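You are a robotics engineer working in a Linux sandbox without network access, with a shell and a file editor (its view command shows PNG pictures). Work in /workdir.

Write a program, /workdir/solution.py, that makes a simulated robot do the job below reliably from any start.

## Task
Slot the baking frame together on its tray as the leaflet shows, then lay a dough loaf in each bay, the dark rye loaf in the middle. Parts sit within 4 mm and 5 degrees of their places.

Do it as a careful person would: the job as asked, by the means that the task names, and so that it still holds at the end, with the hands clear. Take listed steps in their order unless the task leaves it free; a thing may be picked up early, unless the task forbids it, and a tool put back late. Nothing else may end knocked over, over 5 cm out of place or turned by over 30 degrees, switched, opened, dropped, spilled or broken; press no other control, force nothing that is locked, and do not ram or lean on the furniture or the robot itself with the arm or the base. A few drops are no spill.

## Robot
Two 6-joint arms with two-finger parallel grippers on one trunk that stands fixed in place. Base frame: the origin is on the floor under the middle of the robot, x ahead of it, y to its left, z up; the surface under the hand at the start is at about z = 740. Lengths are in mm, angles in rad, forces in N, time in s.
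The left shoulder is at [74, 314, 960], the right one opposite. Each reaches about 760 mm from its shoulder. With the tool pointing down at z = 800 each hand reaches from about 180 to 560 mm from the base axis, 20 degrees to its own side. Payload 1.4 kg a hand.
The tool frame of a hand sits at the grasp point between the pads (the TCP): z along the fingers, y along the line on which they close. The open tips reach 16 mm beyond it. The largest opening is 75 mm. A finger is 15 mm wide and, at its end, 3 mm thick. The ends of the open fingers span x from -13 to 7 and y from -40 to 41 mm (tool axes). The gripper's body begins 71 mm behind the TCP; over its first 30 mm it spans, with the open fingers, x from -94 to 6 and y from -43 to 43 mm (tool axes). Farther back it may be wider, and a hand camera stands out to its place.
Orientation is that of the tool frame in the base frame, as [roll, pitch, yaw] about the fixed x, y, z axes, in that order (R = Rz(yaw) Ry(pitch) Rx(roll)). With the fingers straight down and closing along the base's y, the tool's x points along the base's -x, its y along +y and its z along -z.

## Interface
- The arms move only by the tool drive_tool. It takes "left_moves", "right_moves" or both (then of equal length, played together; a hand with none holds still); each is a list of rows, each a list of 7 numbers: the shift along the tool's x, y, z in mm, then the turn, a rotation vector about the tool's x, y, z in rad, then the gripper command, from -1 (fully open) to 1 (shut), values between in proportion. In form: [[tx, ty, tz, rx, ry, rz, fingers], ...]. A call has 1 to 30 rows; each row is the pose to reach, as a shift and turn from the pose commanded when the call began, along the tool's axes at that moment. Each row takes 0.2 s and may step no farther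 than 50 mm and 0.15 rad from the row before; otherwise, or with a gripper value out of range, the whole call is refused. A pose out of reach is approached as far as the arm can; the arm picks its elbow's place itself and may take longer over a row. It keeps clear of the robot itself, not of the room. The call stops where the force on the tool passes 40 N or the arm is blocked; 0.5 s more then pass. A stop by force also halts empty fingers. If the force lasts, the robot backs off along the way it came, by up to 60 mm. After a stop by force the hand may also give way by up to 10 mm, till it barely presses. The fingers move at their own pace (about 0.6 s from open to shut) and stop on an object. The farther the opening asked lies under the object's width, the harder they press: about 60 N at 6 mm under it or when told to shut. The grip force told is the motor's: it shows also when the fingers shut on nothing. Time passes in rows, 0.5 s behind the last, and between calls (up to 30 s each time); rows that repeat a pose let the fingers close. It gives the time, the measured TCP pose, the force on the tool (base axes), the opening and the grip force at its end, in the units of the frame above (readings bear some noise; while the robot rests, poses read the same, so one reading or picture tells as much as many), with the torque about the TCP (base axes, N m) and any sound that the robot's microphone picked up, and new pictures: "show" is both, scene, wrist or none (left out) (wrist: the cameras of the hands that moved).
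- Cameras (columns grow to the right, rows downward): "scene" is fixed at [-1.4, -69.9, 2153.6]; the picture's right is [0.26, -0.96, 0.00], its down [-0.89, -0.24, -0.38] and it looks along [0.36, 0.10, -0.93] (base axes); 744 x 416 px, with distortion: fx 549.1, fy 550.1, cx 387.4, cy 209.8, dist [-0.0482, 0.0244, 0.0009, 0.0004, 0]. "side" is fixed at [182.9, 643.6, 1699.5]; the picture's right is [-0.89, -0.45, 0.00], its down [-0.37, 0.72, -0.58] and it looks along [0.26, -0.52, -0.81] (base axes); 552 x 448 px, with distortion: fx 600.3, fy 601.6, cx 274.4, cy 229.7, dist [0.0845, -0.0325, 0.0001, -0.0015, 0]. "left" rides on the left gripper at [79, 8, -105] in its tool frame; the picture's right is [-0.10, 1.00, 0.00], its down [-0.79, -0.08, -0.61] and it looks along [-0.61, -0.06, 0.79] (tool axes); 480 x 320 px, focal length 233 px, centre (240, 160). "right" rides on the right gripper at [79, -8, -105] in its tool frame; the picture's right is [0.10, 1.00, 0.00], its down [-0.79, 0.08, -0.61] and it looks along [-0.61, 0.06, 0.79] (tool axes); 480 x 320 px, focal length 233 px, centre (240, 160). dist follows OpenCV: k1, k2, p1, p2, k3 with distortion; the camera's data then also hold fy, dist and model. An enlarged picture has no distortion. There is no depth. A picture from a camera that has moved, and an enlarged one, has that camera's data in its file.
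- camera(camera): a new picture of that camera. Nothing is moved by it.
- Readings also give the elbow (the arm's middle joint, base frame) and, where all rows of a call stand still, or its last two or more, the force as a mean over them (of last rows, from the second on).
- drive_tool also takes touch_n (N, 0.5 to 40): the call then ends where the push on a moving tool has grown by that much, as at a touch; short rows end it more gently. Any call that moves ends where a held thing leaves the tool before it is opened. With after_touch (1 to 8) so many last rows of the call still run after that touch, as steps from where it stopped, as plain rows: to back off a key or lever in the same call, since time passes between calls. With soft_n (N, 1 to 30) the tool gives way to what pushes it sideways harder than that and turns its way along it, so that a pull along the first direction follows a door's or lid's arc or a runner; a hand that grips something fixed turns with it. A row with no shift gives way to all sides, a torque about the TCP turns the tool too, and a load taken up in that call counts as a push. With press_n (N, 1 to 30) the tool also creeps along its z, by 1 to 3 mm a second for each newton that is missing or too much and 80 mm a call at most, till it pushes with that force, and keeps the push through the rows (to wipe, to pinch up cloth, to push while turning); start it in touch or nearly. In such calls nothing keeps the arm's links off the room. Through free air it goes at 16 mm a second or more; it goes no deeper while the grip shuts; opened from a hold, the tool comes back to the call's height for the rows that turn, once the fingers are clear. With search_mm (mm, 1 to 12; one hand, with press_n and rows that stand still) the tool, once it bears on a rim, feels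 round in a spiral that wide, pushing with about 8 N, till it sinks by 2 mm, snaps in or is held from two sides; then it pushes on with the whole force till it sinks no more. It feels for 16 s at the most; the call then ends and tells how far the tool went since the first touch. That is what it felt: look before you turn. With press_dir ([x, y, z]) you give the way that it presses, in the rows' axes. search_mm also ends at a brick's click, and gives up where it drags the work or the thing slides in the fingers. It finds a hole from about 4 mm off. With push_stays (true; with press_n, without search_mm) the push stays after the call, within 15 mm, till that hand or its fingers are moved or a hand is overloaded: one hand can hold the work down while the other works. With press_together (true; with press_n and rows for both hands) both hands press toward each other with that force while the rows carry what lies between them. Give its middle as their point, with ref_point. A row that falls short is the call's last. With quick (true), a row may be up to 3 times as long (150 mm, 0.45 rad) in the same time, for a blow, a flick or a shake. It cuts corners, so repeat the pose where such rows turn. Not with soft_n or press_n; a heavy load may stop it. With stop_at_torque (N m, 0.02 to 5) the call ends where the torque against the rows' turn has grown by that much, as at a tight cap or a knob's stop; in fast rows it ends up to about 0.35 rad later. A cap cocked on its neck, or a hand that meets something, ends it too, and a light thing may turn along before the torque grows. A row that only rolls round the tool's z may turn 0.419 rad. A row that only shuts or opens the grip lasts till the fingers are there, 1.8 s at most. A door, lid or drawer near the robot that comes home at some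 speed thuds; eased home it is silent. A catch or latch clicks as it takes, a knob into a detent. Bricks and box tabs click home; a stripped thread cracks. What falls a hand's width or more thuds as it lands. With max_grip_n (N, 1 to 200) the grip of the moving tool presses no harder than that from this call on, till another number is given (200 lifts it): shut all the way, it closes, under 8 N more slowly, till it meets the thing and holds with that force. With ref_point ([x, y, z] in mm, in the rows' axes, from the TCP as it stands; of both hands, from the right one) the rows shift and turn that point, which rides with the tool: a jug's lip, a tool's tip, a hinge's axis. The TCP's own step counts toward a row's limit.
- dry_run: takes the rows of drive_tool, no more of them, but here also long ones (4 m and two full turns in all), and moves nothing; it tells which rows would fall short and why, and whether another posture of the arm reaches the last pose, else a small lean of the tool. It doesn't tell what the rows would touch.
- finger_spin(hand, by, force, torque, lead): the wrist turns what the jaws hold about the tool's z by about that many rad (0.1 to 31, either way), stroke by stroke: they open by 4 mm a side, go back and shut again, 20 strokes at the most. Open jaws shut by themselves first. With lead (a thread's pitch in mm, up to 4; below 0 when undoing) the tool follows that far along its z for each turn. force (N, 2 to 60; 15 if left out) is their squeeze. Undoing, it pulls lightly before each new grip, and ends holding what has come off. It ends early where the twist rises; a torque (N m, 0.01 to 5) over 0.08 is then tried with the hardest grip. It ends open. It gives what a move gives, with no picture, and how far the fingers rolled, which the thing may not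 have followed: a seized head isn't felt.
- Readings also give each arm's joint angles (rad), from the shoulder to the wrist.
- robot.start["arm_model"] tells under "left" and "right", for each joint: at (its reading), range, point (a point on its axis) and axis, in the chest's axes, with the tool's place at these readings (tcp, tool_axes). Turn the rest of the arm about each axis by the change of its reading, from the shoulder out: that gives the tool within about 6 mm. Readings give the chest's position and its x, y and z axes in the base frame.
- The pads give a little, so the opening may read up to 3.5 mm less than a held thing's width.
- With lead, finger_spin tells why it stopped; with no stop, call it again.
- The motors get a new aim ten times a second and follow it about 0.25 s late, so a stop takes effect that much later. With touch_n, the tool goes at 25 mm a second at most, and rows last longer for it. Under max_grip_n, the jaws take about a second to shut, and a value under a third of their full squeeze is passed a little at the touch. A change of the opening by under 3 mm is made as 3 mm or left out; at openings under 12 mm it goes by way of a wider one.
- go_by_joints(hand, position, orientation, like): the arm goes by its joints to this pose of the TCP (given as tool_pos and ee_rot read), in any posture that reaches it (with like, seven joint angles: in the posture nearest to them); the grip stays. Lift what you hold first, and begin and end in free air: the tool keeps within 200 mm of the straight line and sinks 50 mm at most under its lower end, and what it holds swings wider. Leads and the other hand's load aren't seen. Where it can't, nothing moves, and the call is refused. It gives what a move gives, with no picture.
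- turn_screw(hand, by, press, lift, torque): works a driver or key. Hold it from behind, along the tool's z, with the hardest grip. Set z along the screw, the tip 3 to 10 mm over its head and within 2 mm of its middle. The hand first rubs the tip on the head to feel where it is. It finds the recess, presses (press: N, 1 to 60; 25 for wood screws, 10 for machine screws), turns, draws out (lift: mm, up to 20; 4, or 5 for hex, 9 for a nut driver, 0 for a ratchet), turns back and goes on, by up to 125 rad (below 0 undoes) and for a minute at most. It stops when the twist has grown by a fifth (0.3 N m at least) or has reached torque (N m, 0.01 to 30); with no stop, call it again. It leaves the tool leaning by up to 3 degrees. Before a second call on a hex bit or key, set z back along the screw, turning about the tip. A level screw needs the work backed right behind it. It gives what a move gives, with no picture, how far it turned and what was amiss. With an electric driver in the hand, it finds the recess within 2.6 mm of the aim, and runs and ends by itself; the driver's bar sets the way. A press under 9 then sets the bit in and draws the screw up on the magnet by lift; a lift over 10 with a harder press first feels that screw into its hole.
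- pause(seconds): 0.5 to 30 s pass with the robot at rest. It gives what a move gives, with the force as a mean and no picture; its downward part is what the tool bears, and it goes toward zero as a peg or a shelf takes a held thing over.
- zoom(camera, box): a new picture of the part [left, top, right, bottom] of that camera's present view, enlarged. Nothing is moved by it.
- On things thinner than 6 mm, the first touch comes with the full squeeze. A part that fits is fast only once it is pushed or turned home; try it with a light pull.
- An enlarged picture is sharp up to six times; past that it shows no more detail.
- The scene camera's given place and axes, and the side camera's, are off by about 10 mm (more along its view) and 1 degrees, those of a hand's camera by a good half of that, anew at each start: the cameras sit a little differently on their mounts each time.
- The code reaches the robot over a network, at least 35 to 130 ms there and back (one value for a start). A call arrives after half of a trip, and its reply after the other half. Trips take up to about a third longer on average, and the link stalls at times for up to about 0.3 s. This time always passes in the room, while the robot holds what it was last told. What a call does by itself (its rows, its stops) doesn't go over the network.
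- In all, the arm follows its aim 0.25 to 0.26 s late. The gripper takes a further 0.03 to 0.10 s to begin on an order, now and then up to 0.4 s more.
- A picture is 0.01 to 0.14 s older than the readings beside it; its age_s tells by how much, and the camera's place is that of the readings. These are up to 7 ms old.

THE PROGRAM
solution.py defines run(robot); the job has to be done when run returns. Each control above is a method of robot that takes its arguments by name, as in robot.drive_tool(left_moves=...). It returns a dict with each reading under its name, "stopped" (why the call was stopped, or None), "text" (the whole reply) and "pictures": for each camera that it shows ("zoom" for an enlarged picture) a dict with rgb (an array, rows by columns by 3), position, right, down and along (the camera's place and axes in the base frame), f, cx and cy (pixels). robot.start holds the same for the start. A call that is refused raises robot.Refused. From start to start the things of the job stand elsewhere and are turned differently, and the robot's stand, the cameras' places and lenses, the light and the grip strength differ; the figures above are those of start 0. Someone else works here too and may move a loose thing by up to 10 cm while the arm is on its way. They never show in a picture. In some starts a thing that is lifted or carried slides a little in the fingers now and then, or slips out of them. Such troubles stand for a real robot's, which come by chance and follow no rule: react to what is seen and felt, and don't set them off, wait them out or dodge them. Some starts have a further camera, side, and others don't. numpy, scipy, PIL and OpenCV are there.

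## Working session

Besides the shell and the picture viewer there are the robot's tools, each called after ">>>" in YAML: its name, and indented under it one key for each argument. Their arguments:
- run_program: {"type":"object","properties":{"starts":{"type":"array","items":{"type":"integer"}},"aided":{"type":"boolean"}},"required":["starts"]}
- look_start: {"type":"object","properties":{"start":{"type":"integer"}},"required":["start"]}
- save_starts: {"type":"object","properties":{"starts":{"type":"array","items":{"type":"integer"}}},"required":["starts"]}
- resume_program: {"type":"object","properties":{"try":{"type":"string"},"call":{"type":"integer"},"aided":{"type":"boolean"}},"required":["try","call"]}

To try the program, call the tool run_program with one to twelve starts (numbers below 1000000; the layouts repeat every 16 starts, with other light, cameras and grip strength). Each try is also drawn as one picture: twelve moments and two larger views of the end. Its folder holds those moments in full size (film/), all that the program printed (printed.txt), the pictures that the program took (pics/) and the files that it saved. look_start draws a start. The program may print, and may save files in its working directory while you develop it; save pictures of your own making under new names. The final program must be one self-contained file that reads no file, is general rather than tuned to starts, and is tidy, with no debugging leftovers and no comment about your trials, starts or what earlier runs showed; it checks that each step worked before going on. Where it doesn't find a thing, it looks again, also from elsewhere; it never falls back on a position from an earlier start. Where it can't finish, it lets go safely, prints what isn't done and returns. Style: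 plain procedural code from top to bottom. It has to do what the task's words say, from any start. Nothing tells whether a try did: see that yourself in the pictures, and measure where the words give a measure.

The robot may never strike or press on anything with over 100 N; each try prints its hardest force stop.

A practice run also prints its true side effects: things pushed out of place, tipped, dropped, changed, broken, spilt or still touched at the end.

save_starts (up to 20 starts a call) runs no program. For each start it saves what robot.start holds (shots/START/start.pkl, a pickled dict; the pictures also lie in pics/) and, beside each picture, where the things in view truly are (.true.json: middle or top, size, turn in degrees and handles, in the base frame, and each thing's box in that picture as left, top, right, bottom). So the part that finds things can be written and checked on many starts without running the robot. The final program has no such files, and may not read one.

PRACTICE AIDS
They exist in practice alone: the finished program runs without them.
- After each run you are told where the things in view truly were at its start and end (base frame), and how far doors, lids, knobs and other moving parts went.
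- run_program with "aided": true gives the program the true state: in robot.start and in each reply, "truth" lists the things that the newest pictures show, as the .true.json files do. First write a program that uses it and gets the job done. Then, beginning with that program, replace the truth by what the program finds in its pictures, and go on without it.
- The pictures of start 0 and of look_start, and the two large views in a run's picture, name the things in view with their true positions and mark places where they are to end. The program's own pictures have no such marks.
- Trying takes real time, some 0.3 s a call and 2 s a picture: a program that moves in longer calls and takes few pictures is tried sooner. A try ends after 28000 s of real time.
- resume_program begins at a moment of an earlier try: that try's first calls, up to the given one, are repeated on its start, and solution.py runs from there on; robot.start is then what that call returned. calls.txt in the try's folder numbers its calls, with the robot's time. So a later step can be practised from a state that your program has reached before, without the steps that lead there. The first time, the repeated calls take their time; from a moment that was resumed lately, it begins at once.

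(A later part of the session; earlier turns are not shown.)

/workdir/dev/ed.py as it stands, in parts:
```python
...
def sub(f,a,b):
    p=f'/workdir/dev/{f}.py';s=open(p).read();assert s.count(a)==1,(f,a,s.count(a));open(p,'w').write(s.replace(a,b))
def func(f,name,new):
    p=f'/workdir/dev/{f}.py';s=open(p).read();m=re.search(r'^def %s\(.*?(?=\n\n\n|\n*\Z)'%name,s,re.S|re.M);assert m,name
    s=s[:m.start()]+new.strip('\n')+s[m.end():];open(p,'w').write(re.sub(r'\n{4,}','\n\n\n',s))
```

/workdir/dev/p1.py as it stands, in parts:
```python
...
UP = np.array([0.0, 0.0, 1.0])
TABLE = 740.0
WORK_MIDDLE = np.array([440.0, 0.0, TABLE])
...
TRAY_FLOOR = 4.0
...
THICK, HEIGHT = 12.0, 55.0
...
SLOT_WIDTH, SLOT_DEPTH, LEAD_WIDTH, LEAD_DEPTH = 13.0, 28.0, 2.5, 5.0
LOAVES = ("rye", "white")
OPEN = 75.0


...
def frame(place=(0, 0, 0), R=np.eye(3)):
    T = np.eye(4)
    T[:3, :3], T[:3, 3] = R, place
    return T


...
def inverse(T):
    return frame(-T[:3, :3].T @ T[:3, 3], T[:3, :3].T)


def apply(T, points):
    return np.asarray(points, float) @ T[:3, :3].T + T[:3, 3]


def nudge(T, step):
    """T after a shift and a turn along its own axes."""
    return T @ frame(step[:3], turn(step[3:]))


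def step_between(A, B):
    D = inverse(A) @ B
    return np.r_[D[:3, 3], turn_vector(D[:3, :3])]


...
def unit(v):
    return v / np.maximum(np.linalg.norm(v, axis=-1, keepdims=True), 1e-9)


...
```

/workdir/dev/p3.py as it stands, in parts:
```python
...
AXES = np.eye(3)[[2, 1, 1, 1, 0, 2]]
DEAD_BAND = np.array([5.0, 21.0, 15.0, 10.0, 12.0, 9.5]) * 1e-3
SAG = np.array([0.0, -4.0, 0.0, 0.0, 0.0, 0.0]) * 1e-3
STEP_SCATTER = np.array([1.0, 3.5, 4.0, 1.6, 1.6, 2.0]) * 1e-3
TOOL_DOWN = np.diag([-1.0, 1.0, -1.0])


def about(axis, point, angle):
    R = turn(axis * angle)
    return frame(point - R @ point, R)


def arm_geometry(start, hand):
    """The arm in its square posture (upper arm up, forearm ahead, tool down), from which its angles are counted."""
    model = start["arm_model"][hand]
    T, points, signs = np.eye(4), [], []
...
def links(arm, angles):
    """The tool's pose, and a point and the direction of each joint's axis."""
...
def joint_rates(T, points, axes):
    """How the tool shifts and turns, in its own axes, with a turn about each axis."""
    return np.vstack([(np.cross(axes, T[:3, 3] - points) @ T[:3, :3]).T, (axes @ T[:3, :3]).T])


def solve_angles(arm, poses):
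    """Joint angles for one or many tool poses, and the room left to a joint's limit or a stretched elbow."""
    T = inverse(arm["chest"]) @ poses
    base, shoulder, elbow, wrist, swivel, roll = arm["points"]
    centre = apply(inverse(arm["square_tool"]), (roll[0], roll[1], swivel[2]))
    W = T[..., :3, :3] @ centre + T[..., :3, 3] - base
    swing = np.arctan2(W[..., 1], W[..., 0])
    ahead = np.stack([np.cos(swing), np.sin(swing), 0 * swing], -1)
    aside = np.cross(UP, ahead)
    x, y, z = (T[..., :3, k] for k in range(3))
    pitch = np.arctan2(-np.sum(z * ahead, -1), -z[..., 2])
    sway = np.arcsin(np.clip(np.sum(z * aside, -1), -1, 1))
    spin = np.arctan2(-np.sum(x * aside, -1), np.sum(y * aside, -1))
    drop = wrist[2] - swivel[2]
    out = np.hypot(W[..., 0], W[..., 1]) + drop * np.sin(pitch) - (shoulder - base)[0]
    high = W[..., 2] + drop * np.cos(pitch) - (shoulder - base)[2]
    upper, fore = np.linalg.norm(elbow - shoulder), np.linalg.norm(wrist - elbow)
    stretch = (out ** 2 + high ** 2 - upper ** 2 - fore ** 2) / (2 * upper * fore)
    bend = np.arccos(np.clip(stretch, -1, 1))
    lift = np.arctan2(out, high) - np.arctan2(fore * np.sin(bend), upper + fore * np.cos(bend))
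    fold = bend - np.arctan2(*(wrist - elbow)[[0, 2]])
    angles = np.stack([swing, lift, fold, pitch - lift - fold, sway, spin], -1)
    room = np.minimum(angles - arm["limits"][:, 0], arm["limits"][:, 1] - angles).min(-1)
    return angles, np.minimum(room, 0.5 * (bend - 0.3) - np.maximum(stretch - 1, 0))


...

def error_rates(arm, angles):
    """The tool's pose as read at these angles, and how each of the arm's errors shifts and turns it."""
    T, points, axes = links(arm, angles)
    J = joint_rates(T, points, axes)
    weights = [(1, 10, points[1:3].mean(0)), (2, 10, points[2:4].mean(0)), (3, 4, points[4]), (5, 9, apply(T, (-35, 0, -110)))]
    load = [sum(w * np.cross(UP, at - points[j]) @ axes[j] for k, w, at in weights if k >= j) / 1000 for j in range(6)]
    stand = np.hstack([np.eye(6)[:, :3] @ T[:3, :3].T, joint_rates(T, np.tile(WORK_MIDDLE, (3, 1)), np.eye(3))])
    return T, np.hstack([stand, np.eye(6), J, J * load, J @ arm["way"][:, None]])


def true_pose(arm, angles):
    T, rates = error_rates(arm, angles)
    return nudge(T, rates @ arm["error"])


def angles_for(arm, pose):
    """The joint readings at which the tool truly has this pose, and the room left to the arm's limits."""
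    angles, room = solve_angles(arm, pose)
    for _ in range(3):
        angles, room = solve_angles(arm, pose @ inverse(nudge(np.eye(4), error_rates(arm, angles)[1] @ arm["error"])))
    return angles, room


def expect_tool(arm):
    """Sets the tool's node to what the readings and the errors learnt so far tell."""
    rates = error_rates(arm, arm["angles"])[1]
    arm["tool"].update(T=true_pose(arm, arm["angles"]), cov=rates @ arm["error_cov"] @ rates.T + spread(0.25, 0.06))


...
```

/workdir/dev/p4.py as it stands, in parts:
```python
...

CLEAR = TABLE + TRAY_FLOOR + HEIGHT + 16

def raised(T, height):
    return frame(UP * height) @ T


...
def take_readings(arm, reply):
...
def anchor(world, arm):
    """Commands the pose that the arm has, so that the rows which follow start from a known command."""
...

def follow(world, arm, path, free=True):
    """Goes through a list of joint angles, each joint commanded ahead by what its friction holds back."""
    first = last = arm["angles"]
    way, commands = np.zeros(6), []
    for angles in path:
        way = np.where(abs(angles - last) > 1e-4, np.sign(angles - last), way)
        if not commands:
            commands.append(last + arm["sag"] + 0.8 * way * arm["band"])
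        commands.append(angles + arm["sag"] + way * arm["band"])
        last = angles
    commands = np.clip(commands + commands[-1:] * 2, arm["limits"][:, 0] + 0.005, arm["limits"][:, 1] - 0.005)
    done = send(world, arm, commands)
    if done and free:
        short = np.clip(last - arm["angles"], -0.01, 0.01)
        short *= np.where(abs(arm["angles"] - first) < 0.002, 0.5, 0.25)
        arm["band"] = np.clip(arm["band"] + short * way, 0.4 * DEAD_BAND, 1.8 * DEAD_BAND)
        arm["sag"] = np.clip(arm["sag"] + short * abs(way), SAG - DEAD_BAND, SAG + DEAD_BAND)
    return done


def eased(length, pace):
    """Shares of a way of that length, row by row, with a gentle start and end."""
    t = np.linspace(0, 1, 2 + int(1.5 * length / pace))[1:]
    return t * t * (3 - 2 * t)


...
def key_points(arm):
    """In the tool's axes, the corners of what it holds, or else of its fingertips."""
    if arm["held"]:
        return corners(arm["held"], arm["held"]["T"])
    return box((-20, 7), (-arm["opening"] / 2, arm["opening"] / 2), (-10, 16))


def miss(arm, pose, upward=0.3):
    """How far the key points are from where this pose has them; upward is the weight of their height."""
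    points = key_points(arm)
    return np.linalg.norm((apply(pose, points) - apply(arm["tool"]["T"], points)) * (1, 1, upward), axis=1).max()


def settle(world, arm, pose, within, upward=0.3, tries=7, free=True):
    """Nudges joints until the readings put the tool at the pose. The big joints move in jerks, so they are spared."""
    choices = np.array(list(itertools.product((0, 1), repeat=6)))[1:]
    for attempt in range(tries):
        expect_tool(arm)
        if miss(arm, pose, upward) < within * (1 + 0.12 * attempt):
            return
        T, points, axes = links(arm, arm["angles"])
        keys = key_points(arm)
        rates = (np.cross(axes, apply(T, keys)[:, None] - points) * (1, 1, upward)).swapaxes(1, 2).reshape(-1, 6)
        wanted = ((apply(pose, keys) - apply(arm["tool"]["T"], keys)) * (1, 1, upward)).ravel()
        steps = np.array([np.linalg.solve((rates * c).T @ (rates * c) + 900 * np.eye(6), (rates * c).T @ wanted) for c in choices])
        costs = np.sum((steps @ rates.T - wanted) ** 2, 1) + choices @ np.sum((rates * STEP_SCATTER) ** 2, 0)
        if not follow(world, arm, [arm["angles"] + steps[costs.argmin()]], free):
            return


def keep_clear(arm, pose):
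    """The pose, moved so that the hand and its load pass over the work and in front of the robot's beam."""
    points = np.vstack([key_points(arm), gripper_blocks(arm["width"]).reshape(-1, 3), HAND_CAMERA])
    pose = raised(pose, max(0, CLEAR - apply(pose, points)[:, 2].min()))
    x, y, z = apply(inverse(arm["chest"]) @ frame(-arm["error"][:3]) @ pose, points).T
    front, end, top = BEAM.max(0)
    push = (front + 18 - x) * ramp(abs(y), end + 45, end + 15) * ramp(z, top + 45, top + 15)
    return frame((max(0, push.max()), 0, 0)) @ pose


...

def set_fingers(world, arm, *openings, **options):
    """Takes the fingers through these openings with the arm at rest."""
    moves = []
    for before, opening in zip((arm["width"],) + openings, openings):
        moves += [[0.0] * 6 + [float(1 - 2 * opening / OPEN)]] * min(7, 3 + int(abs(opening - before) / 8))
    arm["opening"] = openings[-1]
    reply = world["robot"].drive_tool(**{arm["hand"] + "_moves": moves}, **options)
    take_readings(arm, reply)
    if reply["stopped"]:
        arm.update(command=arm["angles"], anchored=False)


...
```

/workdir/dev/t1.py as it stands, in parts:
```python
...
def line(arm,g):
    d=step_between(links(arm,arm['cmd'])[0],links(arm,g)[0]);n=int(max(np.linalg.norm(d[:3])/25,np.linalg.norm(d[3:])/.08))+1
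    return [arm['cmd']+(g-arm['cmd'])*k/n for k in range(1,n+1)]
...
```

```bash
cd /workdir && cat dev/p7.py; cat dev/dbg.py; cat dev/ed.py; cat dev/build.sh
```

```text
# ---------------------------------------------------------------- taking and putting

LOAF_SQUEEZE = 3.5
LOAF_RELEASE = 56.0
LOAF_PAT = 49.0
FLAT = np.array([1, 1, 0, 0, 0, 1])


def offset(thing, goal):
    """The step from the goal to the thing, whichever way round it lies."""
    T = placed(thing)
    return step_between(goal, T @ (HALF_TURN if T[:3, 0] @ goal[:3, 0] < 0 else np.eye(4)))


def let_go(world, arm, opening):
    thing, arm["held"] = arm["held"], None
    thing.update(T=placed(thing), parent=None, shape=SHAPES[thing["kind"]])
    set_fingers(world, arm, opening)


def withdraw(world, arm):
    slide(world, arm, backed(arm["tool"]["T"], 40), 7, free=False)
    slide(world, arm, keep_clear(arm, arm["tool"]["T"]), free=False)


def keeps_hold(world, arm):
    """Tells whether the thing is still between the fingers; if not, it is no longer known where it is."""
    if arm["held"] and not 0.55 < arm["width"] / arm["held"]["shape"]["size"][1] < 1.3:
        SAY("DROPPED width %.1f" % arm["width"])  #DEV
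        world["things"] = others_than(world, arm["held"])
        let_go(world, arm, min(OPEN, arm["width"] + 12))
        withdraw(world, arm)
    return arm["held"] is not None


def take(world, plan):
    """Shuts the fingers on the thing. Tells whether it was where it should be and is now between them."""
    arm, thing = plan["arm"], plan["thing"]

    def aim(height):
        return backed(stance(thing) @ plan["take"], height)

    make_way(world, arm)
    travel(world, arm, aim(60), plan["opening"])
    look(world, arm, [thing], [thing])
    if not is_seen(thing) or angles_for(arm, aim(0))[1] < 0:
        return False
    for height in (corners(thing)[:, 2].max() + 7 - apply(aim(0), plan["points"])[:, 2].min(), 0):
        slide(world, arm, aim(height), 8, height > 0)
        look(world, arm)
        if not is_seen(thing, 0.45 if height else 0.3):
            return False
        settle(world, arm, aim(height), 1.6, 0.3 if height else 0.8, 4, height > 0)
    SAY("grip miss %.1f" % miss(arm, aim(0), 1))  #DEV
    if miss(arm, aim(0), 1) > 8:
        return False
    set_fingers(world, arm, 0, max_grip_n=LOAF_SQUEEZE if is_loaf(thing) else 200)
    slip = step_between(inverse(plan["held"]), inverse(arm["tool"]["T"]) @ aim(0) @ inverse(plan["held"]))
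    thing.update(T=nudge(inverse(plan["held"]), slip * (1, 0, 1, 0, 1, 0)), parent=arm["tool"], level=False)
    if is_loaf(thing):
        shape, squash = thing["shape"], (1.02, (arm["width"] + 1) / LOAF_SIZE[1], 1.02)
        thing["shape"] = dict(shape, hull=shape["hull"] * squash, blocks=shape["blocks"] * squash)
    arm["held"] = thing
    return keeps_hold(world, arm)


def watch(world, arm, around, widely=False):
    """Looks at the held thing and the things around its goal, and follows those that have slid."""
    views = look(world, arm, [arm["held"]] + around, [arm["held"]] * widely)
    for thing in [t for t in [arm["held"]] + around if t["found"] < (0.45 if is_loaf(t) else 0.62) * t["shown"]]:
        before = dict(thing)
        follow_thing(world, views, thing, 6 if thing["parent"] else 3)
        SAY("stray %s %d/%d -> %d/%d %s" % (thing["kind"], before["found"], before["shown"], thing["found"], thing["shown"], fs(step_between(before["T"], thing["T"]))))  #DEV
        if thing["found"] < before["found"] + 0.1 * before["shown"]:
            thing.update(before)
    return all(is_seen(t) for t in around if t["kind"] != "cross" and t["shown"] > 60)


def guide(world, arm, goal, around, within, upward):
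    """Brings the held thing to the pose that goal() tells, by looking and trimming. Tells whether all went well."""
    thing = arm["held"]
    for _ in range(3):
        if not keeps_hold(world, arm) or (placed(thing) - goal())[2, 3] > 9:
            return False
        settle(world, arm, goal() @ inverse(thing["T"]), 0.55 * within, upward)
        if not keeps_hold(world, arm) or not watch(world, arm, around):
            return False
        SAY("z%d miss %.1f %s" % (goal()[2, 3], miss(arm, goal() @ inverse(thing["T"])), fs(step_between(goal(), placed(thing)))))  #DEV
        if miss(arm, goal() @ inverse(thing["T"])) < within:
            break
    return True


def put(world, plan, goal, around):
    """Carries the held thing to the pose that goal() tells and lowers it there. Tells whether it got there."""
    arm, thing = plan["arm"], plan["thing"]

    def aim(height):
        return raised(goal() @ plan["end"], height) @ inverse(thing["T"])

    if angles_for(arm, aim(0))[1] < 0:
        return False
    travel(world, arm, aim(0))
    if not keeps_hold(world, arm) or not watch(world, arm, around, True):
        return False
    SAY("in hand " + fs(step_between(inverse(plan["held"]), thing["T"])) + " w%.1f" % arm["width"])  #DEV
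    if not around:
        stages = [(4 if is_loaf(thing) else 2, 4.0)]
    elif is_loaf(thing):
        fall = max(5, HEIGHT + goal()[2, 3] - apply(aim(0), FINGER_WAIST)[2])
        stages = [(fall + 30, 2.0), (fall, 1.6)]
    else:
        stages = [(HEIGHT + 6, 1.8), (SLOT_DEPTH + 6, 1.3)] if thing["kind"] == "cross" else [(22, 2.5), (3.5, 1.3)]
    for stage in stages:
        height, within = stage
        slide(world, arm, aim(height), 6)
        if not guide(world, arm, lambda: aim(height) @ thing["T"], around, within, 0.45 if stage is stages[-1] else 0.3):
            return False
    if around and thing["kind"] == "cross":
        slide(world, arm, aim(-2), 4, free=False)
        if not keeps_hold(world, arm):
            return False
        watch(world, arm, around)
        SAY("seated " + fs(step_between(goal() @ plan["end"], placed(thing))))  #DEV
        return corners(thing)[::2, 2].max() - goal()[2, 3] < 12
    return True


def bed_in(world, arm, loaf, goal):
    """Pats the loaf that lies between the fingers till it rests flat, and slides it to the middle of its bay."""
    set_fingers(world, arm, *(LOAF_PAT, LOAF_RELEASE) * 3)
    for attempt in range(3):
        look(world, arm, moved=[loaf])
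        along, across = offset(loaf, goal)[:2]
        SAY("bed %s %.2f" % (fs(offset(loaf, goal)), loaf["matched"]))  #DEV
        if not is_seen(loaf) or np.hypot(along, across) < 1.6 + 0.3 * attempt:
            return
        set_fingers(world, arm, 0, max_grip_n=LOAF_SQUEEZE)
        aside = apply(inverse(goal), arm["tool"]["T"][:3, 3])[1]
        settle(world, arm, frame(goal[:3, :3] @ (-along, -aside, 0.5)) @ arm["tool"]["T"], 0.8, 0.6, 3, False)
        set_fingers(world, arm, LOAF_RELEASE)


def carry(world, plan, goal, around):
    """Takes a thing to its goal and lets go. If that fails, it ends on the table and all is looked over again."""
    arm, thing = plan["arm"], plan["thing"]
    if take(world, plan):
        home = upright(*placed(thing)[:3, 3], yaw_of(placed(thing)))
        for _ in range(3):
            if arm["held"] and put(world, plan, goal, around):
                let_go(world, arm, (LOAF_RELEASE if around else 64) if is_loaf(thing) else THICK + 20)
                thing["T"] = upright(*middle(thing)[:2], goal()[2, 3], yaw_of(thing["T"]))
                if around and is_loaf(thing):
                    set_level(world, thing)
                    bed_in(world, arm, thing, goal())
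                withdraw(world, arm)
                look(world, arm, [thing] + around, [thing])
                SAY("left at " + fs(offset(thing, goal())))  #DEV
                if is_seen(thing):
                    return
            elif arm["held"]:
                SAY("PUT FAILED")  #DEV
                travel(world, arm, arm["tool"]["T"])
                follow_work(world, arm)
        if keeps_hold(world, arm):
            put(world, dict(plan, end=np.eye(4)), lambda: home, [])
        if keeps_hold(world, arm):
            let_go(world, arm, plan["opening"])
    if miss(arm, keep_clear(arm, arm["tool"]["T"]), 1) > 6:
        withdraw(world, arm)
    SAY("SEARCH")  #DEV
    search(world, ("tray", thing["kind"]))


def drag(world, board, goal, around):
    """Shifts the assembled frame on the tray by one of its cross boards."""
    plan = plan_move(world, board, board["T"], goal, snug=True)
    SAY("== drag " + desc(plan) + fs(offset(board, goal)))  #DEV
    if plan["cost"] < np.inf:
        arm = plan["arm"]
        if take(world, plan):
            end = HALF_TURN if placed(board)[:3, 0] @ goal[:3, 0] < 0 else np.eye(4)
            guide(world, arm, lambda: raised(goal @ end, 2), around, 1.2, 0.45)
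        if keeps_hold(world, arm):
            let_go(world, arm, THICK + 20)
        withdraw(world, arm)
        look(world, arm, around, [board] + [t for t in around if t["kind"] != "tray"])


def nudge_loaf(world, loaf, goal):
    """Reaches into the bay on both sides of a loaf that lies a little off its middle."""
    plan = plan_move(world, loaf, raised(goal, 60), raised(goal, 12), snug=True)
    step = offset(loaf, goal)
    SAY("== nudge " + desc(plan) + fs(step))  #DEV
    if plan["cost"] == np.inf or abs(step[1]) + 15 * abs(step[5]) > 7:
        return
    arm, pose = plan["arm"], goal @ plan["end"] @ plan["held"]
    pose = raised(pose, HEIGHT + goal[2, 3] - apply(pose, FINGER_WAIST)[2])
    make_way(world, arm)
    travel(world, arm, pose, LOAF_RELEASE)
    for height in (25, 0):
        slide(world, arm, backed(pose, height), 5, height > 0)
        look(world, arm)
        settle(world, arm, backed(pose, height), 1.0, 0.3, 4, height > 0)
    bed_in(world, arm, loaf, goal)
    withdraw(world, arm)
    look(world, arm, [loaf], [loaf])


def follow_work(world, arm):
    """Finds the tray again if it has been moved, and takes what stands on it along."""
    tray = of_kind(world, "tray")[0]
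    if not is_seen(tray):
        views = fixed_views(world, QUARTERS[0])
        found = detect(views, ("tray",), [arm["held"]])
        if found:
            shift = found["T"] @ (HALF_TURN if found["T"][:3, 0] @ tray["T"][:3, 0] < 0 else np.eye(4)) @ inverse(tray["T"])
            for thing in [t for t in others_than(world, arm["held"]) if distance_to(tray, t["T"][:3, 3]) < 5]:
                thing["T"] = shift @ thing["T"]
                follow_thing(world, views, thing, 3)


# ---------------------------------------------------------------- the job

FRAME = [("long", y) for y in SLOTS["cross"]] + [("cross", x) for x in SLOTS["long"]]
PLACES = FRAME + [("white", 88.0), ("rye", 0.0), ("white", -88.0)]
NAMES = {"long": "long side", "cross": "cross board", "white": "white loaf", "rye": "rye loaf"}


def place_on_tray(world, kind, at):
    """Where the leaflet has the part: at tells how far from the middle of the tray."""
    T = of_kind(world, "tray")[0]["T"]
    tray = upright(*T[:2, 3], TABLE + TRAY_FLOOR, yaw_of(T) % np.pi)
    return tray @ (upright(0, at, 0, 0) if kind == "long" else upright(at, 0, 0, np.pi / 2))


def occupant(world, kind, at):
    for thing in of_kind(world, kind):
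        step = offset(thing, place_on_tray(world, kind, at))
        if not thing["parent"] and np.hypot(*step[:2]) < 25 and np.linalg.norm(step[3:]) < 0.6:
            return thing
    return None


def misplacement(world, kind, at):
    """The step from the part's place on the tray to the part."""
    thing = occupant(world, kind, at)
    return offset(thing, place_on_tray(world, kind, at)) if thing and thing["level"] else np.full(6, np.inf)


def goal_for(world, kind, at):
    """The part's place, adapted to the long sides that stand already."""
    goal = place_on_tray(world, kind, at)
    sides = [(y, occupant(world, "long", y)) for y in SLOTS["cross"] if kind != "long" or y != at]
    sides = [nudge(place_on_tray(world, "long", y), offset(t, place_on_tray(world, "long", y))) for y, t in sides if t]
    if kind == "long":
        return nudge(goal, 0.6 * step_between(goal, sides[0] @ upright(0, 2 * at, 0, 0)) * FLAT) if sides else goal
    if len(sides) < 2:
        return goal
    a, b = (apply(T, (at, 0, 0)) for T in sides)
    return upright(*(a + b)[:2] / 2, goal[2, 3], np.arctan2(*(b - a)[[1, 0]]))


def is_seated(world, kind, at, slack):
    """Whether the part sits well enough to go on; slack widens the limits."""
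    thing = occupant(world, kind, at)
    if not thing or not thing["level"]:
        return False
    step = offset(thing, goal_for(world, kind, at))
    if is_loaf(thing):
        return min(np.hypot(*step[:2]) + 1, np.hypot(*misplacement(world, kind, at)[:2])) < 2.6 * slack and abs(step[5]) < 3 * DEG * slack
    if kind == "long":
        locked = any(occupant(world, "cross", x) for x in SLOTS["long"])
        return locked or max(abs(step[0]), abs(step[1]) + SLOTS["long"][-1] * abs(step[5])) < 1.6 * slack
    return True


def bring(world, kind, at):
    """Makes one move toward filling a place."""
    if lacking(world, (kind,)):
        search(world, ("tray", kind))
        if not of_kind(world, "tray") or is_seated(world, kind, at, 1):
            return
    there, goal = occupant(world, kind, at), goal_for(world, kind, at)
    if there and is_loaf(there) and there["level"]:
        nudge_loaf(world, there, goal)
        return
    used = [occupant(world, *place) for place in PLACES if place != (kind, at)]
    things = [t for t in ([there] if there else others_than(world, *used)) if t["kind"] == kind and stance(t)[2, 2] > 0.8]
    if not things:
        return
    goal = raised(goal, 12 * (kind in LOAVES))
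    plan = min((plan_move(world, t, stance(t), goal, kind in LOAVES) for t in things), key=lambda p: p["cost"])
    SAY("== %s %s %s" % (kind, at, desc(plan)))  #DEV
    if plan["cost"] < np.inf:
        around = of_kind(world, "tray") + [t for t in used if t and not is_loaf(t)]
        carry(world, plan, lambda: goal_for(world, kind, at), around)
        return
    make_way(world, None)
    plan = plan_detour(world, things, goal)
    SAY("== detour %s %s" % (desc(plan), fmt(plan.get("spot", goal))))  #DEV
    if plan["cost"] < np.inf:
        carry(world, plan, lambda: plan["spot"], [])


def centre_frame(world):
    """Drags the assembled frame to the middle of the tray, if it stands off that."""
    for attempt in range(4):
        steps = {place: misplacement(world, *place) for place in FRAME}
        if not 2.4 + 0.2 * attempt < max(np.hypot(*step[:2]) for step in steps.values()) < np.inf:
            return
        worst = max((FRAME[2], FRAME[-1]), key=lambda p: np.hypot(*steps[p][:2]) + SLOTS["cross"][1] * abs(steps[p][5]))
        around = of_kind(world, "tray") + [occupant(world, *place) for place in FRAME if place != worst]
        drag(world, occupant(world, *worst), place_on_tray(world, *worst), around)


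def assemble(world):
    """Fills the places in their order, and goes back to any whose part doesn't sit well."""
    tries = dict.fromkeys(PLACES, 0)
    checked = False
    while of_kind(world, "tray"):
        place = next((p for p in PLACES if not is_seated(world, *p, 1 + 0.1 * tries[p])), None)
        if place is None and not checked:
            search(world, ("tray",))
            checked = True
        elif place is None or tries[place] >= 8:
            return
        else:
            tries[place] += 1
            bring(world, *place)
            if place in FRAME and of_kind(world, "tray"):
                centre_frame(world)
            checked = False


def report(world):
    if not of_kind(world, "tray"):
        print("Not done: the tray was not found.")
        return
    steps = [(kind, at, misplacement(world, kind, at)) for kind, at in PLACES]
    SAY("FINAL " + " ".join("%s(%.1f %.1f %.1f)" % (k[0], s[0], s[1], s[5] / DEG) for k, _, s in steps))  #DEV
    undone = ["the %s %+.0f mm from the tray's middle" % (NAMES[kind], at)
              for kind, at, step in steps if np.hypot(*step[:2]) > 4 or abs(step[5]) > 5 * DEG]
    print("Not in place: " + "; ".join(undone) + "." if undone else "The frame is together and the loaves are in their bays.")


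def set_down(world, arm):
    """Lowers what the hand holds till it rests on something, and lets go."""
    down = -arm["tool"]["T"][2, :3]
    heights = np.arange(0, max(1, corners(arm["held"])[:, 2].min() - TABLE), 5)[:30]
    moves = [[*(height * down).tolist(), 0, 0, 0, 1] for height in heights]
    take_readings(arm, world["robot"].drive_tool(**{arm["hand"] + "_moves": moves}, touch_n=15))
    arm.update(command=arm["angles"], anchored=False)
    let_go(world, arm, min(OPEN, arm["width"] + 12))
    withdraw(world, arm)


def run(robot):
    start = robot.start
    world = dict(robot=robot, arms=[make_arm(start, hand) for hand in SIDE], things=[], cameras=[])
    for name in ("scene", "side"):
        if name in start["pictures"]:
            picture = start["pictures"][name]
            camera = node(camera_pose(picture), spread((8, 8, 15), 0.7), name=name, gains=colour_cast([picture]))
            camera["whole"] = make_view(picture, camera)
            world["cameras"].append(camera)
    try:
        make_way(world, None)
        calibrate_fixed(world)
        for arm in world["arms"]:
            calibrate_arm(world, arm)
        if lacking(world, ("tray", "long", "cross")):
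            search(world, ("tray", "long", "cross"))
        if world["things"]:
            world["ground"] = surroundings(world["things"], 15)[:, :2]
            assemble(world)
    except robot.Refused as refusal:
        print("The robot refused a call:", refusal)
        for arm in world["arms"]:
            if arm["held"]:
                set_down(world, arm)
    make_way(world, None)
    report(world)
import pickle,sys,time
np.set_printoptions(suppress=True,linewidth=200,precision=2)
LAST={}
def DEBUG(views,matches): LAST['v']=views; LAST['m']=matches
def draw(view,matches=None,k=2):
    im=cv2.resize(np.clip(view['image'],0,255).astype(np.uint8)[:,:,::-1],None,fx=k,fy=k,interpolation=cv2.INTER_CUBIC).copy()
    for s,t,c in (matches if matches is not None else LAST['m']):
        if s['view'] is not view: continue
        p=(pixel_rates(s,[])[0]+.5)*k-.5
        for a,m,cc,o in zip(p,s['miss'],c,s['outline']):
            col=((0,255,0) if o else (255,255,0)) if cc>.2 and abs(m)<1.3 else ((0,0,255) if o else (255,0,255))
            cv2.circle(im,(int(round(a[0]*16)),int(round(a[1]*16))),12,col,-1,cv2.LINE_AA,4)
    return im
def sheet(ims,cols,path,w=None):
    if w: ims=[cv2.resize(i,(w,int(i.shape[0]*w/i.shape[1])),interpolation=cv2.INTER_AREA) for i in ims]
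    H=max(i.shape[0] for i in ims);W=max(i.shape[1] for i in ims);rows=(len(ims)+cols-1)//cols
    o=np.zeros((rows*H,cols*W,3),np.uint8)
    for k,i in enumerate(ims): o[k//cols*H:k//cols*H+i.shape[0],k%cols*W:k%cols*W+i.shape[1]]=i if i.ndim==3 else i[...,None]
    cv2.imwrite(path,o)
def fmt(T): return '(%.1f %.1f %.1f) yaw %.2f tilt %.1f %.1f'%(*T[:3,3],yaw_of(T)/DEG,T[2,0]/DEG,T[2,1]/DEG)
def fs(s): return '[%.1f %.1f %.1f | %.2f %.2f %.2f]'%(*s[:3],*(np.array(s[3:])/DEG))
CAND=[]
def desc(p):
    if p['cost']==np.inf: return 'X'
    T=p['take'];e=T[0,0]<0;T=T if e else HALF_TURN@T;a=Rotation.from_matrix(T[:3,:3]@TOOL_DOWN).as_euler('ZXY',degrees=True)
    return '%s%.0f(u%.0f t%.0f%s%s)'%(p['arm']['hand'][0].upper(),p['cost'],-T[0,3],-a[2],' l%.0f'%a[1] if abs(a[1])>1 else '',' s' if abs(a[0])>1 else '')

DEV=dict(n=0,calls=0,truth=None,t=0,log=None,moves=[],looks=[])
def SAY(t):
    if DEV['log']: DEV['log'].write('c%d %s\n'%(DEV['calls'],t));DEV['log'].flush()
def NOTE(arm,reply):
    DEV['moves'].append(dict(c=DEV['calls'],h=arm['hand'],cmd=arm['command'],q=arm['angles'],w=arm['width'],f=reply[arm['hand']+'_contact_force'],band=arm['band'],sag=arm['sag'],T=arm['tool']['T']))
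    if reply['stopped']: SAY('STOPPED '+str(reply['stopped']))
    for k in reply:
        if 'sound' in k and reply[k]: SAY('SOUND '+str(reply[k]))
def LOOKED(world,arm,views,moved):
    if not DEV['log'] or not views: return
    DEV['n']+=1;sheet([draw(v,k=1) for v in views],3,'l%03d.jpg'%DEV['calls'])
    t='  look '+' '.join('%d/%d'%(v['found'],v['shown']) for v in views)
    if arm: t+=' %s d%s'%(arm['hand'][0],fs(step_between(true_pose(arm,arm['angles']),arm['tool']['T'])))
    t+=''.join(' %s:%.2f'%(m['kind'][0],m['matched']) for m in moved)
    SAY(t)
    DEV['looks'].append(dict(c=DEV['calls'],truth=DEV['truth'],things=[(m['kind'],placed(m),m['parent'] is not None) for m in world['things']],cams=[placed(v['camera']) for v in views],gains=[v['camera']['gains'] for v in views],screens=[np.array(v['screens'],np.float32) for v in views],tool=arm and arm['tool']['T']))
class Spy:
    def __init__(s,r): s.r=r;s.start=r.start;s.Refused=r.Refused
    def __getattr__(s,n):
        def f(**k):
            DEV['calls']+=1;r=getattr(s.r,n)(**k);DEV['t']=r.get('time_s',DEV['t'])
            if r.get('truth') and (n=='zoom' and k['camera']=='scene'): DEV['truth']=r['truth']
            return r
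        return f
if 'run' in globals():
    _run=run
    def run(robot):
        DEV['log']=open('log.txt','w');t=time.time()
        try: _run(Spy(robot))
        finally: pickle.dump((DEV['moves'],DEV['looks']),open('log.pkl','wb'));print('calls',DEV['calls'],'real %.0f'%(time.time()-t))
import re
def sub(f,a,b):
    p=f'/workdir/dev/{f}.py';s=open(p).read();assert s.count(a)==1,(f,a,s.count(a));open(p,'w').write(s.replace(a,b))
def func(f,name,new):
    p=f'/workdir/dev/{f}.py';s=open(p).read();m=re.search(r'^def %s\(.*?(?=\n\n\n|\n*\Z)'%name,s,re.S|re.M);assert m,name
    s=s[:m.start()]+new.strip('\n')+s[m.end():];open(p,'w').write(re.sub(r'\n{4,}','\n\n\n',s))
cd /workdir; if [ "$1" = final ]; then cat dev/p[0-9].py | grep -v '#DEV' > solution.py; else cat dev/p[0-9].py dev/dbg.py > solution.py; fi; python -c "import solution" && wc -l solution.py
```

```bash
cd /workdir; ls runs | tail -12; cat dev/lg.sh; cat dev/tr.py; cat dev/lib.py
```

```text
008_start6
008_start8
009_start10
010_start10
011_start1
011_start12
012_start0
012_start11
012_start17
012_start2
012_start28
012_start9
# lg.sh RUN c0 c1 [all]
awk -v a=$2 -v b=$3 -v all=$4 '{c=substr($1,2)+0} c>=a && c<=b && (all!="" || $2!="look")' /workdir/runs/$1/log.txt | sed 's/-0\.00/0/g; s/0\.00/0/g' | cut -c1-170
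exec(open('/workdir/dev/lib.py').read())
def history(run):
    M,L=pickle.load(open(run+'/log.pkl','rb'));state={};tray=None;out=[]
    for l in L:
        if not l['truth']: continue
        for t in l['truth']:
            if KIND.get(t['name'])=='tray': tray=t
        if tray is None: continue
        yaw=tray['yaw']*DEG%np.pi
        mine=[yaw_of(T)%np.pi for k,T,h in l['things'] if k=='tray']
        T0=upright(*tray['centre'][:2],744,yaw);o=''
        for kind,at in PLACES:
            G=T0@(upright(0,at,0,0) if kind=='long' else upright(at,0,0,np.pi/2))
            for t in l['truth']:
                p=apply(inverse(G),t['centre'])
                if KIND.get(t['name'])==kind and np.hypot(*p[:2])<25 and t['foot_top_z'][0]<746:
                    e=np.r_[p[:2],(t['yaw']-yaw_of(G)/DEG+90)%180-90]
                    if (kind,at) not in state or abs(e-state[kind,at][0]).max()>1.6: o+=' %s%+d(%.1f %.1f %.0f)'%(kind[0],at,*e);state[kind,at]=[e,e]
                    state[kind,at][1]=e
        if o: out.append('c%d%s'%(l['c'],o))
    return out,state
if __name__=='__main__':
    for run in sys.argv[2:]:
        out,state=history(run)
        if sys.argv[1]=='h': print('\n'.join(out))
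        print(run[5:],'TRUE',' '.join('%s%.1f/%.0f'%(k[0],np.hypot(*state[k,a][1][:2]),abs(state[k,a][1][2])) if (k,a) in state else '--' for k,a in PLACES))
import glob
for _f in sorted(glob.glob('/workdir/dev/p[0-9].py'))+['/workdir/dev/dbg.py']: exec(compile(open(_f).read(),_f,'exec'))
KIND={'frame baking tray':'tray','long frame side':'long','frame cross board':'cross','rye dough loaf':'rye','white dough loaf':'white','floured loaf board':'plank','baking frame leaflet':'leaflet'}
def rpose(r,h): return frame(r[h+'_tool_pos'],Rotation.from_euler('xyz',r[h+'_ee_rot']).as_matrix())
HANDS=tuple(SIDE)
import json,os
def loadpic(f):
    j=json.load(open(f[:-4]+'.json'));j['rgb']=cv2.imread(f)[:,:,::-1].copy();return j
def truth_of(s):
    d={}
    for f in glob.glob(f'/workdir/shots/{s%16}/pics/*.true.json'):
        for t in json.load(open(f))['things']: d[t['name'],tuple(t['centre'])]=t
    return list(d.values())
def tnode(t,cov=None):
    k=KIND[t['name']];c=t['centre']
    return node(upright(c[0],c[1],740 if k in('long','cross','tray') and c[2]<769 else c[2]-t['size'][2]/2,t['yaw']*DEG),spread((1,1,.05),(.05,.05,1)) if cov is None else cov,shape=SHAPES[k],kind=k)
def callpics(run):
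    calls=[l.split() for l in open(run+'/calls.txt') if l[0].isdigit()]
    cs=[int(c[0]) for c in calls if c[3] in('camera','zoom')]
    fs_=sorted([f for f in glob.glob(run+'/pics/*.png') if not os.path.basename(f).startswith('000_')],key=lambda f:int(os.path.basename(f).split('_')[0]))
    assert len(cs)==len(fs_),(len(cs),len(fs_))
    return dict(zip(cs,fs_))
def relook(run,c):
    """views and things of a logged look"""
    M,L=pickle.load(open(run+'/log.pkl','rb'));P=callpics(run);l=[l for l in L if l['c']==c][0];n=len(l['cams']);views=[]
    for k,T in enumerate(l['cams']):
        f=P[c-n+1+k];p=loadpic(f);name=f[:-4].split('_')[-1]
        if name=='zoom': name='scene' if T[2,3]>1950 else 'side'
        g=l['gains'][k] if 'gains' in l else colour_cast([loadpic(f'{run}/pics/000_{name}.png')]+([loadpic([x for x in P.values() if name in x][0])] if name in SIDE else []))
        views.append(make_view(p,node(T,spread(1,.2),gains=g),l['screens'][k] if 'screens' in l else ()))
    return views,[node(T,None,kind=k,shape=SHAPES[k]) for k,T,h in l['things']]
```

```bash
cd /workdir && cp -r dev dev_bak_ctx5 2>/dev/null; cat > /tmp/e1.py <<'EOF'
exec(open('/workdir/dev/ed.py').read())
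sub('p3','''DEAD_BAND = np.array([5.0, 21.0, 15.0, 10.0, 12.0, 9.5]) * 1e-3
SAG = np.array([0.0, -4.0, 0.0, 0.0, 0.0, 0.0]) * 1e-3
STEP_SCATTER = np.array([1.0, 3.5, 4.0, 1.6, 1.6, 2.0]) * 1e-3
TOOL_DOWN = np.diag([-1.0, 1.0, -1.0])
''','''TOOL_DOWN = np.diag([-1.0, 1.0, -1.0])

# How the joints trail their command at the usual load (N m), and how that grows with each N m beyond it.
USUAL_LOAD = np.array([0.0, 9.8, 4.6, 0.4, 0.07, 0.0])
DEAD_BAND = np.array([5.5, 24.0, 13.0, 10.0, 11.0, 9.5]) * 1e-3
BAND_GROWTH = np.array([0.0, 3.8, 1.0, 5.0, 15.0, 0.0]) * 1e-3
SAG = np.array([0.0, -2.5, -3.5, 0.0, 0.0, 0.0]) * 1e-3
SAG_GROWTH = np.array([0.0, -2.1, -1.2, 0.0, 0.0, 0.0]) * 1e-3
STIFFNESS = np.array([80.0, 80.0, 80.0, 10.0, 10.0, 10.0])
STEP_SCATTER = np.array([1.0, 3.5, 4.0, 1.6, 1.6, 2.0]) * 1e-3
''')
sub('p3','''def solve_angles(arm, poses):''','''def joint_loads(T, points, axes):
    """The torque of the arm's own weight about each joint, in N m."""
    weights = [(1, 10, points[1:3].mean(0)), (2, 10, points[2:4].mean(0)), (3, 4, points[4]),
               (5, 9, apply(T, (-35, 0, -110)))]
    return sum(weight * levers(at, points, axes) * (np.arange(6) <= link) for link, weight, at in weights)


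def solve_angles(arm, poses):''')
sub('p3','''def joint_loads(T, points, axes):''','''def levers(at, points, axes):
    """The torque about each joint, in N m, of one newton that hangs at that point."""
    return np.sum(np.cross(UP, at - points) * axes, 1) / 1000


def joint_loads(T, points, axes):''')
func('p3','error_rates','''
def error_rates(arm, angles):
    """The tool's pose as read at these angles, and how each of the arm's errors shifts and turns it."""
    T, points, axes = links(arm, angles)
    J = joint_rates(T, points, axes)
    stand = np.hstack([np.eye(6)[:, :3] @ T[:3, :3].T, joint_rates(T, np.tile(WORK_MIDDLE, (3, 1)), np.eye(3))])
    return T, np.hstack([stand, np.eye(6), J, J * joint_loads(T, points, axes), J @ arm["way"][:, None]])
''')
sub('p1','''LOAVES = ("rye", "white")
''','''LOAVES = ("rye", "white")
WEIGHT = {"long": 1.15, "cross": 0.65, "rye": 1.2, "white": 1.2}
''')
sub('p4','CLEAR = TABLE + TRAY_FLOOR + HEIGHT + 16','FRAME_TOP = TABLE + TRAY_FLOOR + HEIGHT')
func('p4','send','''
def drive(world, arm, moves, **options):
    """One call of drive_tool. Tells whether it ran to its end; a stop makes both arms forget their commands."""
    reply = world["robot"].drive_tool(**{arm["hand"] + "_moves": moves}, **options)
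    take_readings(arm, reply)
    if not reply["stopped"] and abs(arm["command"] - arm["angles"]).max() < 0.12:
        return True
    for halted in world["arms"]:
        take_readings(halted, reply)
        halted.update(command=halted["angles"], anchored=False)
    return False


def send(world, arm, commands):
    """Drives through a list of joint commands. Tells whether the arm went through all of them."""
    rows = [arm["command"]]
    for command in commands:
        step = step_between(links(arm, rows[-1])[0], links(arm, command)[0])
        count = 1 + int(max(np.linalg.norm(step[:3]) / 40, np.linalg.norm(step[3:]) / 0.12))
        rows += list(np.linspace(rows[-1], command, count + 1)[1:])
    fingers = float(1 - 2 * arm["opening"] / OPEN)
    for first in range(1, len(rows), 30):
        origin, batch = links(arm, arm["command"])[0], rows[first:first + 30]
        arm["command"] = batch[-1]
        if not drive(world, arm, [[*step_between(origin, links(arm, c)[0]).tolist(), fingers] for c in batch]):
            return False
    return True


def lead(arm, angles, way):
    """The command that brings the joints, turning that way, to these angles against friction and weight."""
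    T, points, axes = links(arm, angles)
    extra = abs(joint_loads(T, points, axes)) - USUAL_LOAD
    command = angles + arm["sag"] + SAG_GROWTH * extra + way * (arm["band"] + BAND_GROWTH * extra)
    if arm["held"]:
        command -= WEIGHT[arm["held"]["kind"]] * levers(apply(T, key_points(arm).mean(0)), points, axes) / STIFFNESS
    return np.clip(command, arm["limits"][:, 0] + 0.005, arm["limits"][:, 1] - 0.005)
''')
func('p4','follow','''
def follow(world, arm, path, free=True):
    """Goes through a list of joint angles. Where the way is free, it learns how far the joints trail."""
    first = last = arm["angles"]
    way, commands = np.zeros(6), []
    for angles in path:
        way = np.where(abs(angles - last) > 1e-4, np.sign(angles - last), way)
        if not commands:
            commands.append(lead(arm, last, 0.8 * way))
        commands.append(lead(arm, angles, way))
        last = angles
    done = send(world, arm, commands + commands[-1:] * 2)
    if done and free and abs(last - arm["angles"]).max() < 0.025:
        short = np.clip(last - arm["angles"], -0.01, 0.01)
        short *= np.where(abs(arm["angles"] - first) < 0.002, 0.5, 0.25)
        arm["band"] = np.clip(arm["band"] + short * way, 0.4 * DEAD_BAND, 1.8 * DEAD_BAND)
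        arm["sag"] = np.clip(arm["sag"] + short * abs(way), SAG - DEAD_BAND, SAG + DEAD_BAND)
    return done
''')
func('p4','slide','''
def nearest_angles(arm, pose):
    """Like angles_for, but a pose at the limit of the arm's reach is moved toward the shoulder or away from it."""
    angles, room = angles_for(arm, pose)
    if room > 0.04:
        return angles, room
    outward = unit((pose[:3, 3] - apply(arm["chest"], arm["points"][0])) * (1, 1, 0))
    read = pose @ inverse(true_pose(arm, angles)) @ links(arm, angles)[0]
    angles, rooms = solve_angles(arm, np.array([frame(d * outward) for d in sorted(range(-50, 51), key=abs)]) @ read)
    best = np.minimum(rooms, 0.04).argmax()
    return angles[best], rooms[best]


def slide(world, arm, pose, pace=12, free=True):
    """Moves the tool to the pose in a straight line."""
    start = true_pose(arm, arm["angles"])
    step = step_between(start, pose)
    length = max(np.linalg.norm(step[:3]), 250 * np.linalg.norm(step[3:]))
    path = [nearest_angles(arm, nudge(start, share * step))[0] for share in eased(length, pace)]
    return follow(world, arm, path, free)
''')
func('p4','settle','''
def settle(world, arm, pose, within, upward=0.3, tries=7, free=True):
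    """Nudges joints until the readings put the tool at the pose. The big joints move in jerks, so they are spared.

    Tells whether it is near the pose; from farther off it doesn't try, as something must be in the way.
    """
    choices = np.array(list(itertools.product((0, 1), repeat=6)))[1:]
    for attempt in range(tries):
        expect_tool(arm)
        if not within * (1 + 0.12 * attempt) < miss(arm, pose, upward) < 10:
            break
        T, points, axes = links(arm, arm["angles"])
        keys = key_points(arm)
        rates = (np.cross(axes, apply(T, keys)[:, None] - points) * (1, 1, upward)).swapaxes(1, 2).reshape(-1, 6)
        wanted = ((apply(pose, keys) - apply(arm["tool"]["T"], keys)) * (1, 1, upward)).ravel()
        steps = np.array([np.linalg.solve(A.T @ A + 900 * np.eye(6), A.T @ wanted) for A in rates * choices[:, None]])
        costs = np.sum((steps @ rates.T - wanted) ** 2, 1) + choices @ np.sum((rates * STEP_SCATTER) ** 2, 0)
        if not follow(world, arm, [arm["angles"] + steps[costs.argmin()]], free):
            return False
    return miss(arm, pose, upward) < 10
''')
sub('p4','''    pose = raised(pose, max(0, CLEAR - apply(pose, points)[:, 2].min()))''','''    pose = raised(pose, max(0, FRAME_TOP + (48 if arm["held"] else 28) - apply(pose, points)[:, 2].min()))''')
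func('p4','travel','''
def rise(world, arm):
    """Lifts the hand and its load clear of the work. Tells whether they got there."""
    for _ in range(3):
        pose = keep_clear(arm, arm["tool"]["T"])
        if miss(arm, pose, 1) < 9:
            return True
        if not slide(world, arm, pose, free=False) and arm["held"]:
            return False
    return miss(arm, keep_clear(arm, arm["tool"]["T"]), 1) < 22


def travel(world, arm, pose, opening=None):
    """Rises and goes across to the pose, or to above it, with the fingers taking a new opening."""
    for _ in range(1 if arm["held"] else 3):
        if not rise(world, arm):
            return False
        if not arm["anchored"]:
            anchor(world, arm)
        arm["opening"] = opening or arm["opening"]
        first, last = arm["angles"], nearest_angles(arm, keep_clear(arm, pose))[0]
        start, end = true_pose(arm, first)[:3, 3], true_pose(arm, last)[:3, 3]
        path = []
        for share in eased(max(np.linalg.norm(end - start), 250 * abs(last - first).max()), 32):
            plain = true_pose(arm, first + share * (last - first))
            angles, room = nearest_angles(arm, keep_clear(arm, frame(start + share * (end - start), plain[:3, :3])))
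            path.append(angles if room > 0 else nearest_angles(arm, keep_clear(arm, plain))[0])
        if follow(world, arm, path):
            return True
    return False
''')
func('p4','set_fingers','''
def set_fingers(world, arm, *openings, **options):
    """Takes the fingers through these openings with the arm at rest."""
    moves = []
    for before, opening in zip((arm["width"],) + openings, openings):
        moves += [[0.0] * 6 + [float(1 - 2 * opening / OPEN)]] * min(7, 3 + int(abs(opening - before) / 8))
    arm["opening"] = openings[-1]
    drive(world, arm, moves, **options)
''')
EOF
python /tmp/e1.py && python dev/tr.py f runs/010* runs/011* runs/012* && python dev/tr.py h runs/011_start1 runs/012_start11 | cut -c1-150; grep -n "STOPPED\|SOUND" runs/01[012]*/log.txt | cut -c1-220
```

```text
runs/012_start0/log.txt:152:c454 STOPPED stopped in row 1 (right hand): the held thing left the tool; the commanded pose is now the measured one
runs/012_start0/log.txt:195:c582 STOPPED stopped in row 4 (left hand): the force on the tool passed its limit at 71 N (the readings are from after the stop); the commanded pose is now the measured one
runs/012_start0/log.txt:202:c604 STOPPED stopped in row 4 (left hand): the held thing left the tool; the commanded pose is now the measured one
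runs/012_start0/log.txt:213:c638 STOPPED stopped in row 4 (left hand): the held thing left the tool; the commanded pose is now the measured one
runs/012_start0/log.txt:224:c678 STOPPED stopped in row 4 (right hand): the held thing left the tool; the commanded pose is now the measured one
runs/012_start0/log.txt:235:c716 STOPPED stopped in row 2 (left hand): the held thing left the tool; the commanded pose is now the measured one
runs/012_start0/log.txt:246:c745 STOPPED stopped in row 4 (left hand): the held thing left the tool; the commanded pose is now the measured one
runs/012_start0/log.txt:257:c777 STOPPED stopped in row 4 (left hand): the held thing left the tool; the commanded pose is now the measured one
runs/012_start2/log.txt:60:c184 STOPPED stopped in row 8 (left hand): the held thing left the tool; the commanded pose is now the measured one
runs/012_start2/log.txt:165:c509 STOPPED stopped in row 1 (right hand): the held thing left the tool; the commanded pose is now the measured one
runs/012_start28/log.txt:197:c504 STOPPED stopped in row 4 (right hand): the held thing left the tool; the commanded pose is now the measured one
runs/012_start28/log.txt:214:c550 STOPPED stopped in row 7 (right hand): the held thing left the tool; the commanded pose is now the measured one
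runs/012_start28/log.txt:225:c585 STOPPED stopped in row 4 (right hand): the held thing left the tool; the commanded pose is now the measured one
runs/012_start28/log.txt:246:c656 STOPPED stopped in row 4 (left hand): the held thing left the tool; the commanded pose is now the measured one
runs/012_start28/log.txt:257:c689 STOPPED stopped in row 4 (left hand): the held thing left the tool; the commanded pose is now the measured one
runs/012_start28/log.txt:268:c719 STOPPED stopped in row 4 (left hand): the held thing left the tool; the commanded pose is now the measured one
runs/012_start28/log.txt:279:c757 STOPPED stopped in row 4 (right hand): the held thing left the tool; the commanded pose is now the measured oneTraceback (most recent call last):
  File "/workdir/dev/tr.py", line 24, in <module>
    out,state=history(run)
              ~~~~~~~^^^^^
  File "/workdir/dev/tr.py", line 3, in history
    M,L=pickle.load(open(run+'/log.pkl','rb'));state={};tray=None;out=[]
                    ~~~~^^^^^^^^^^^^^^^^^^^^^
FileNotFoundError: [Errno 2] No such file or directory: 'runs/010_start10/log.pkl'
```

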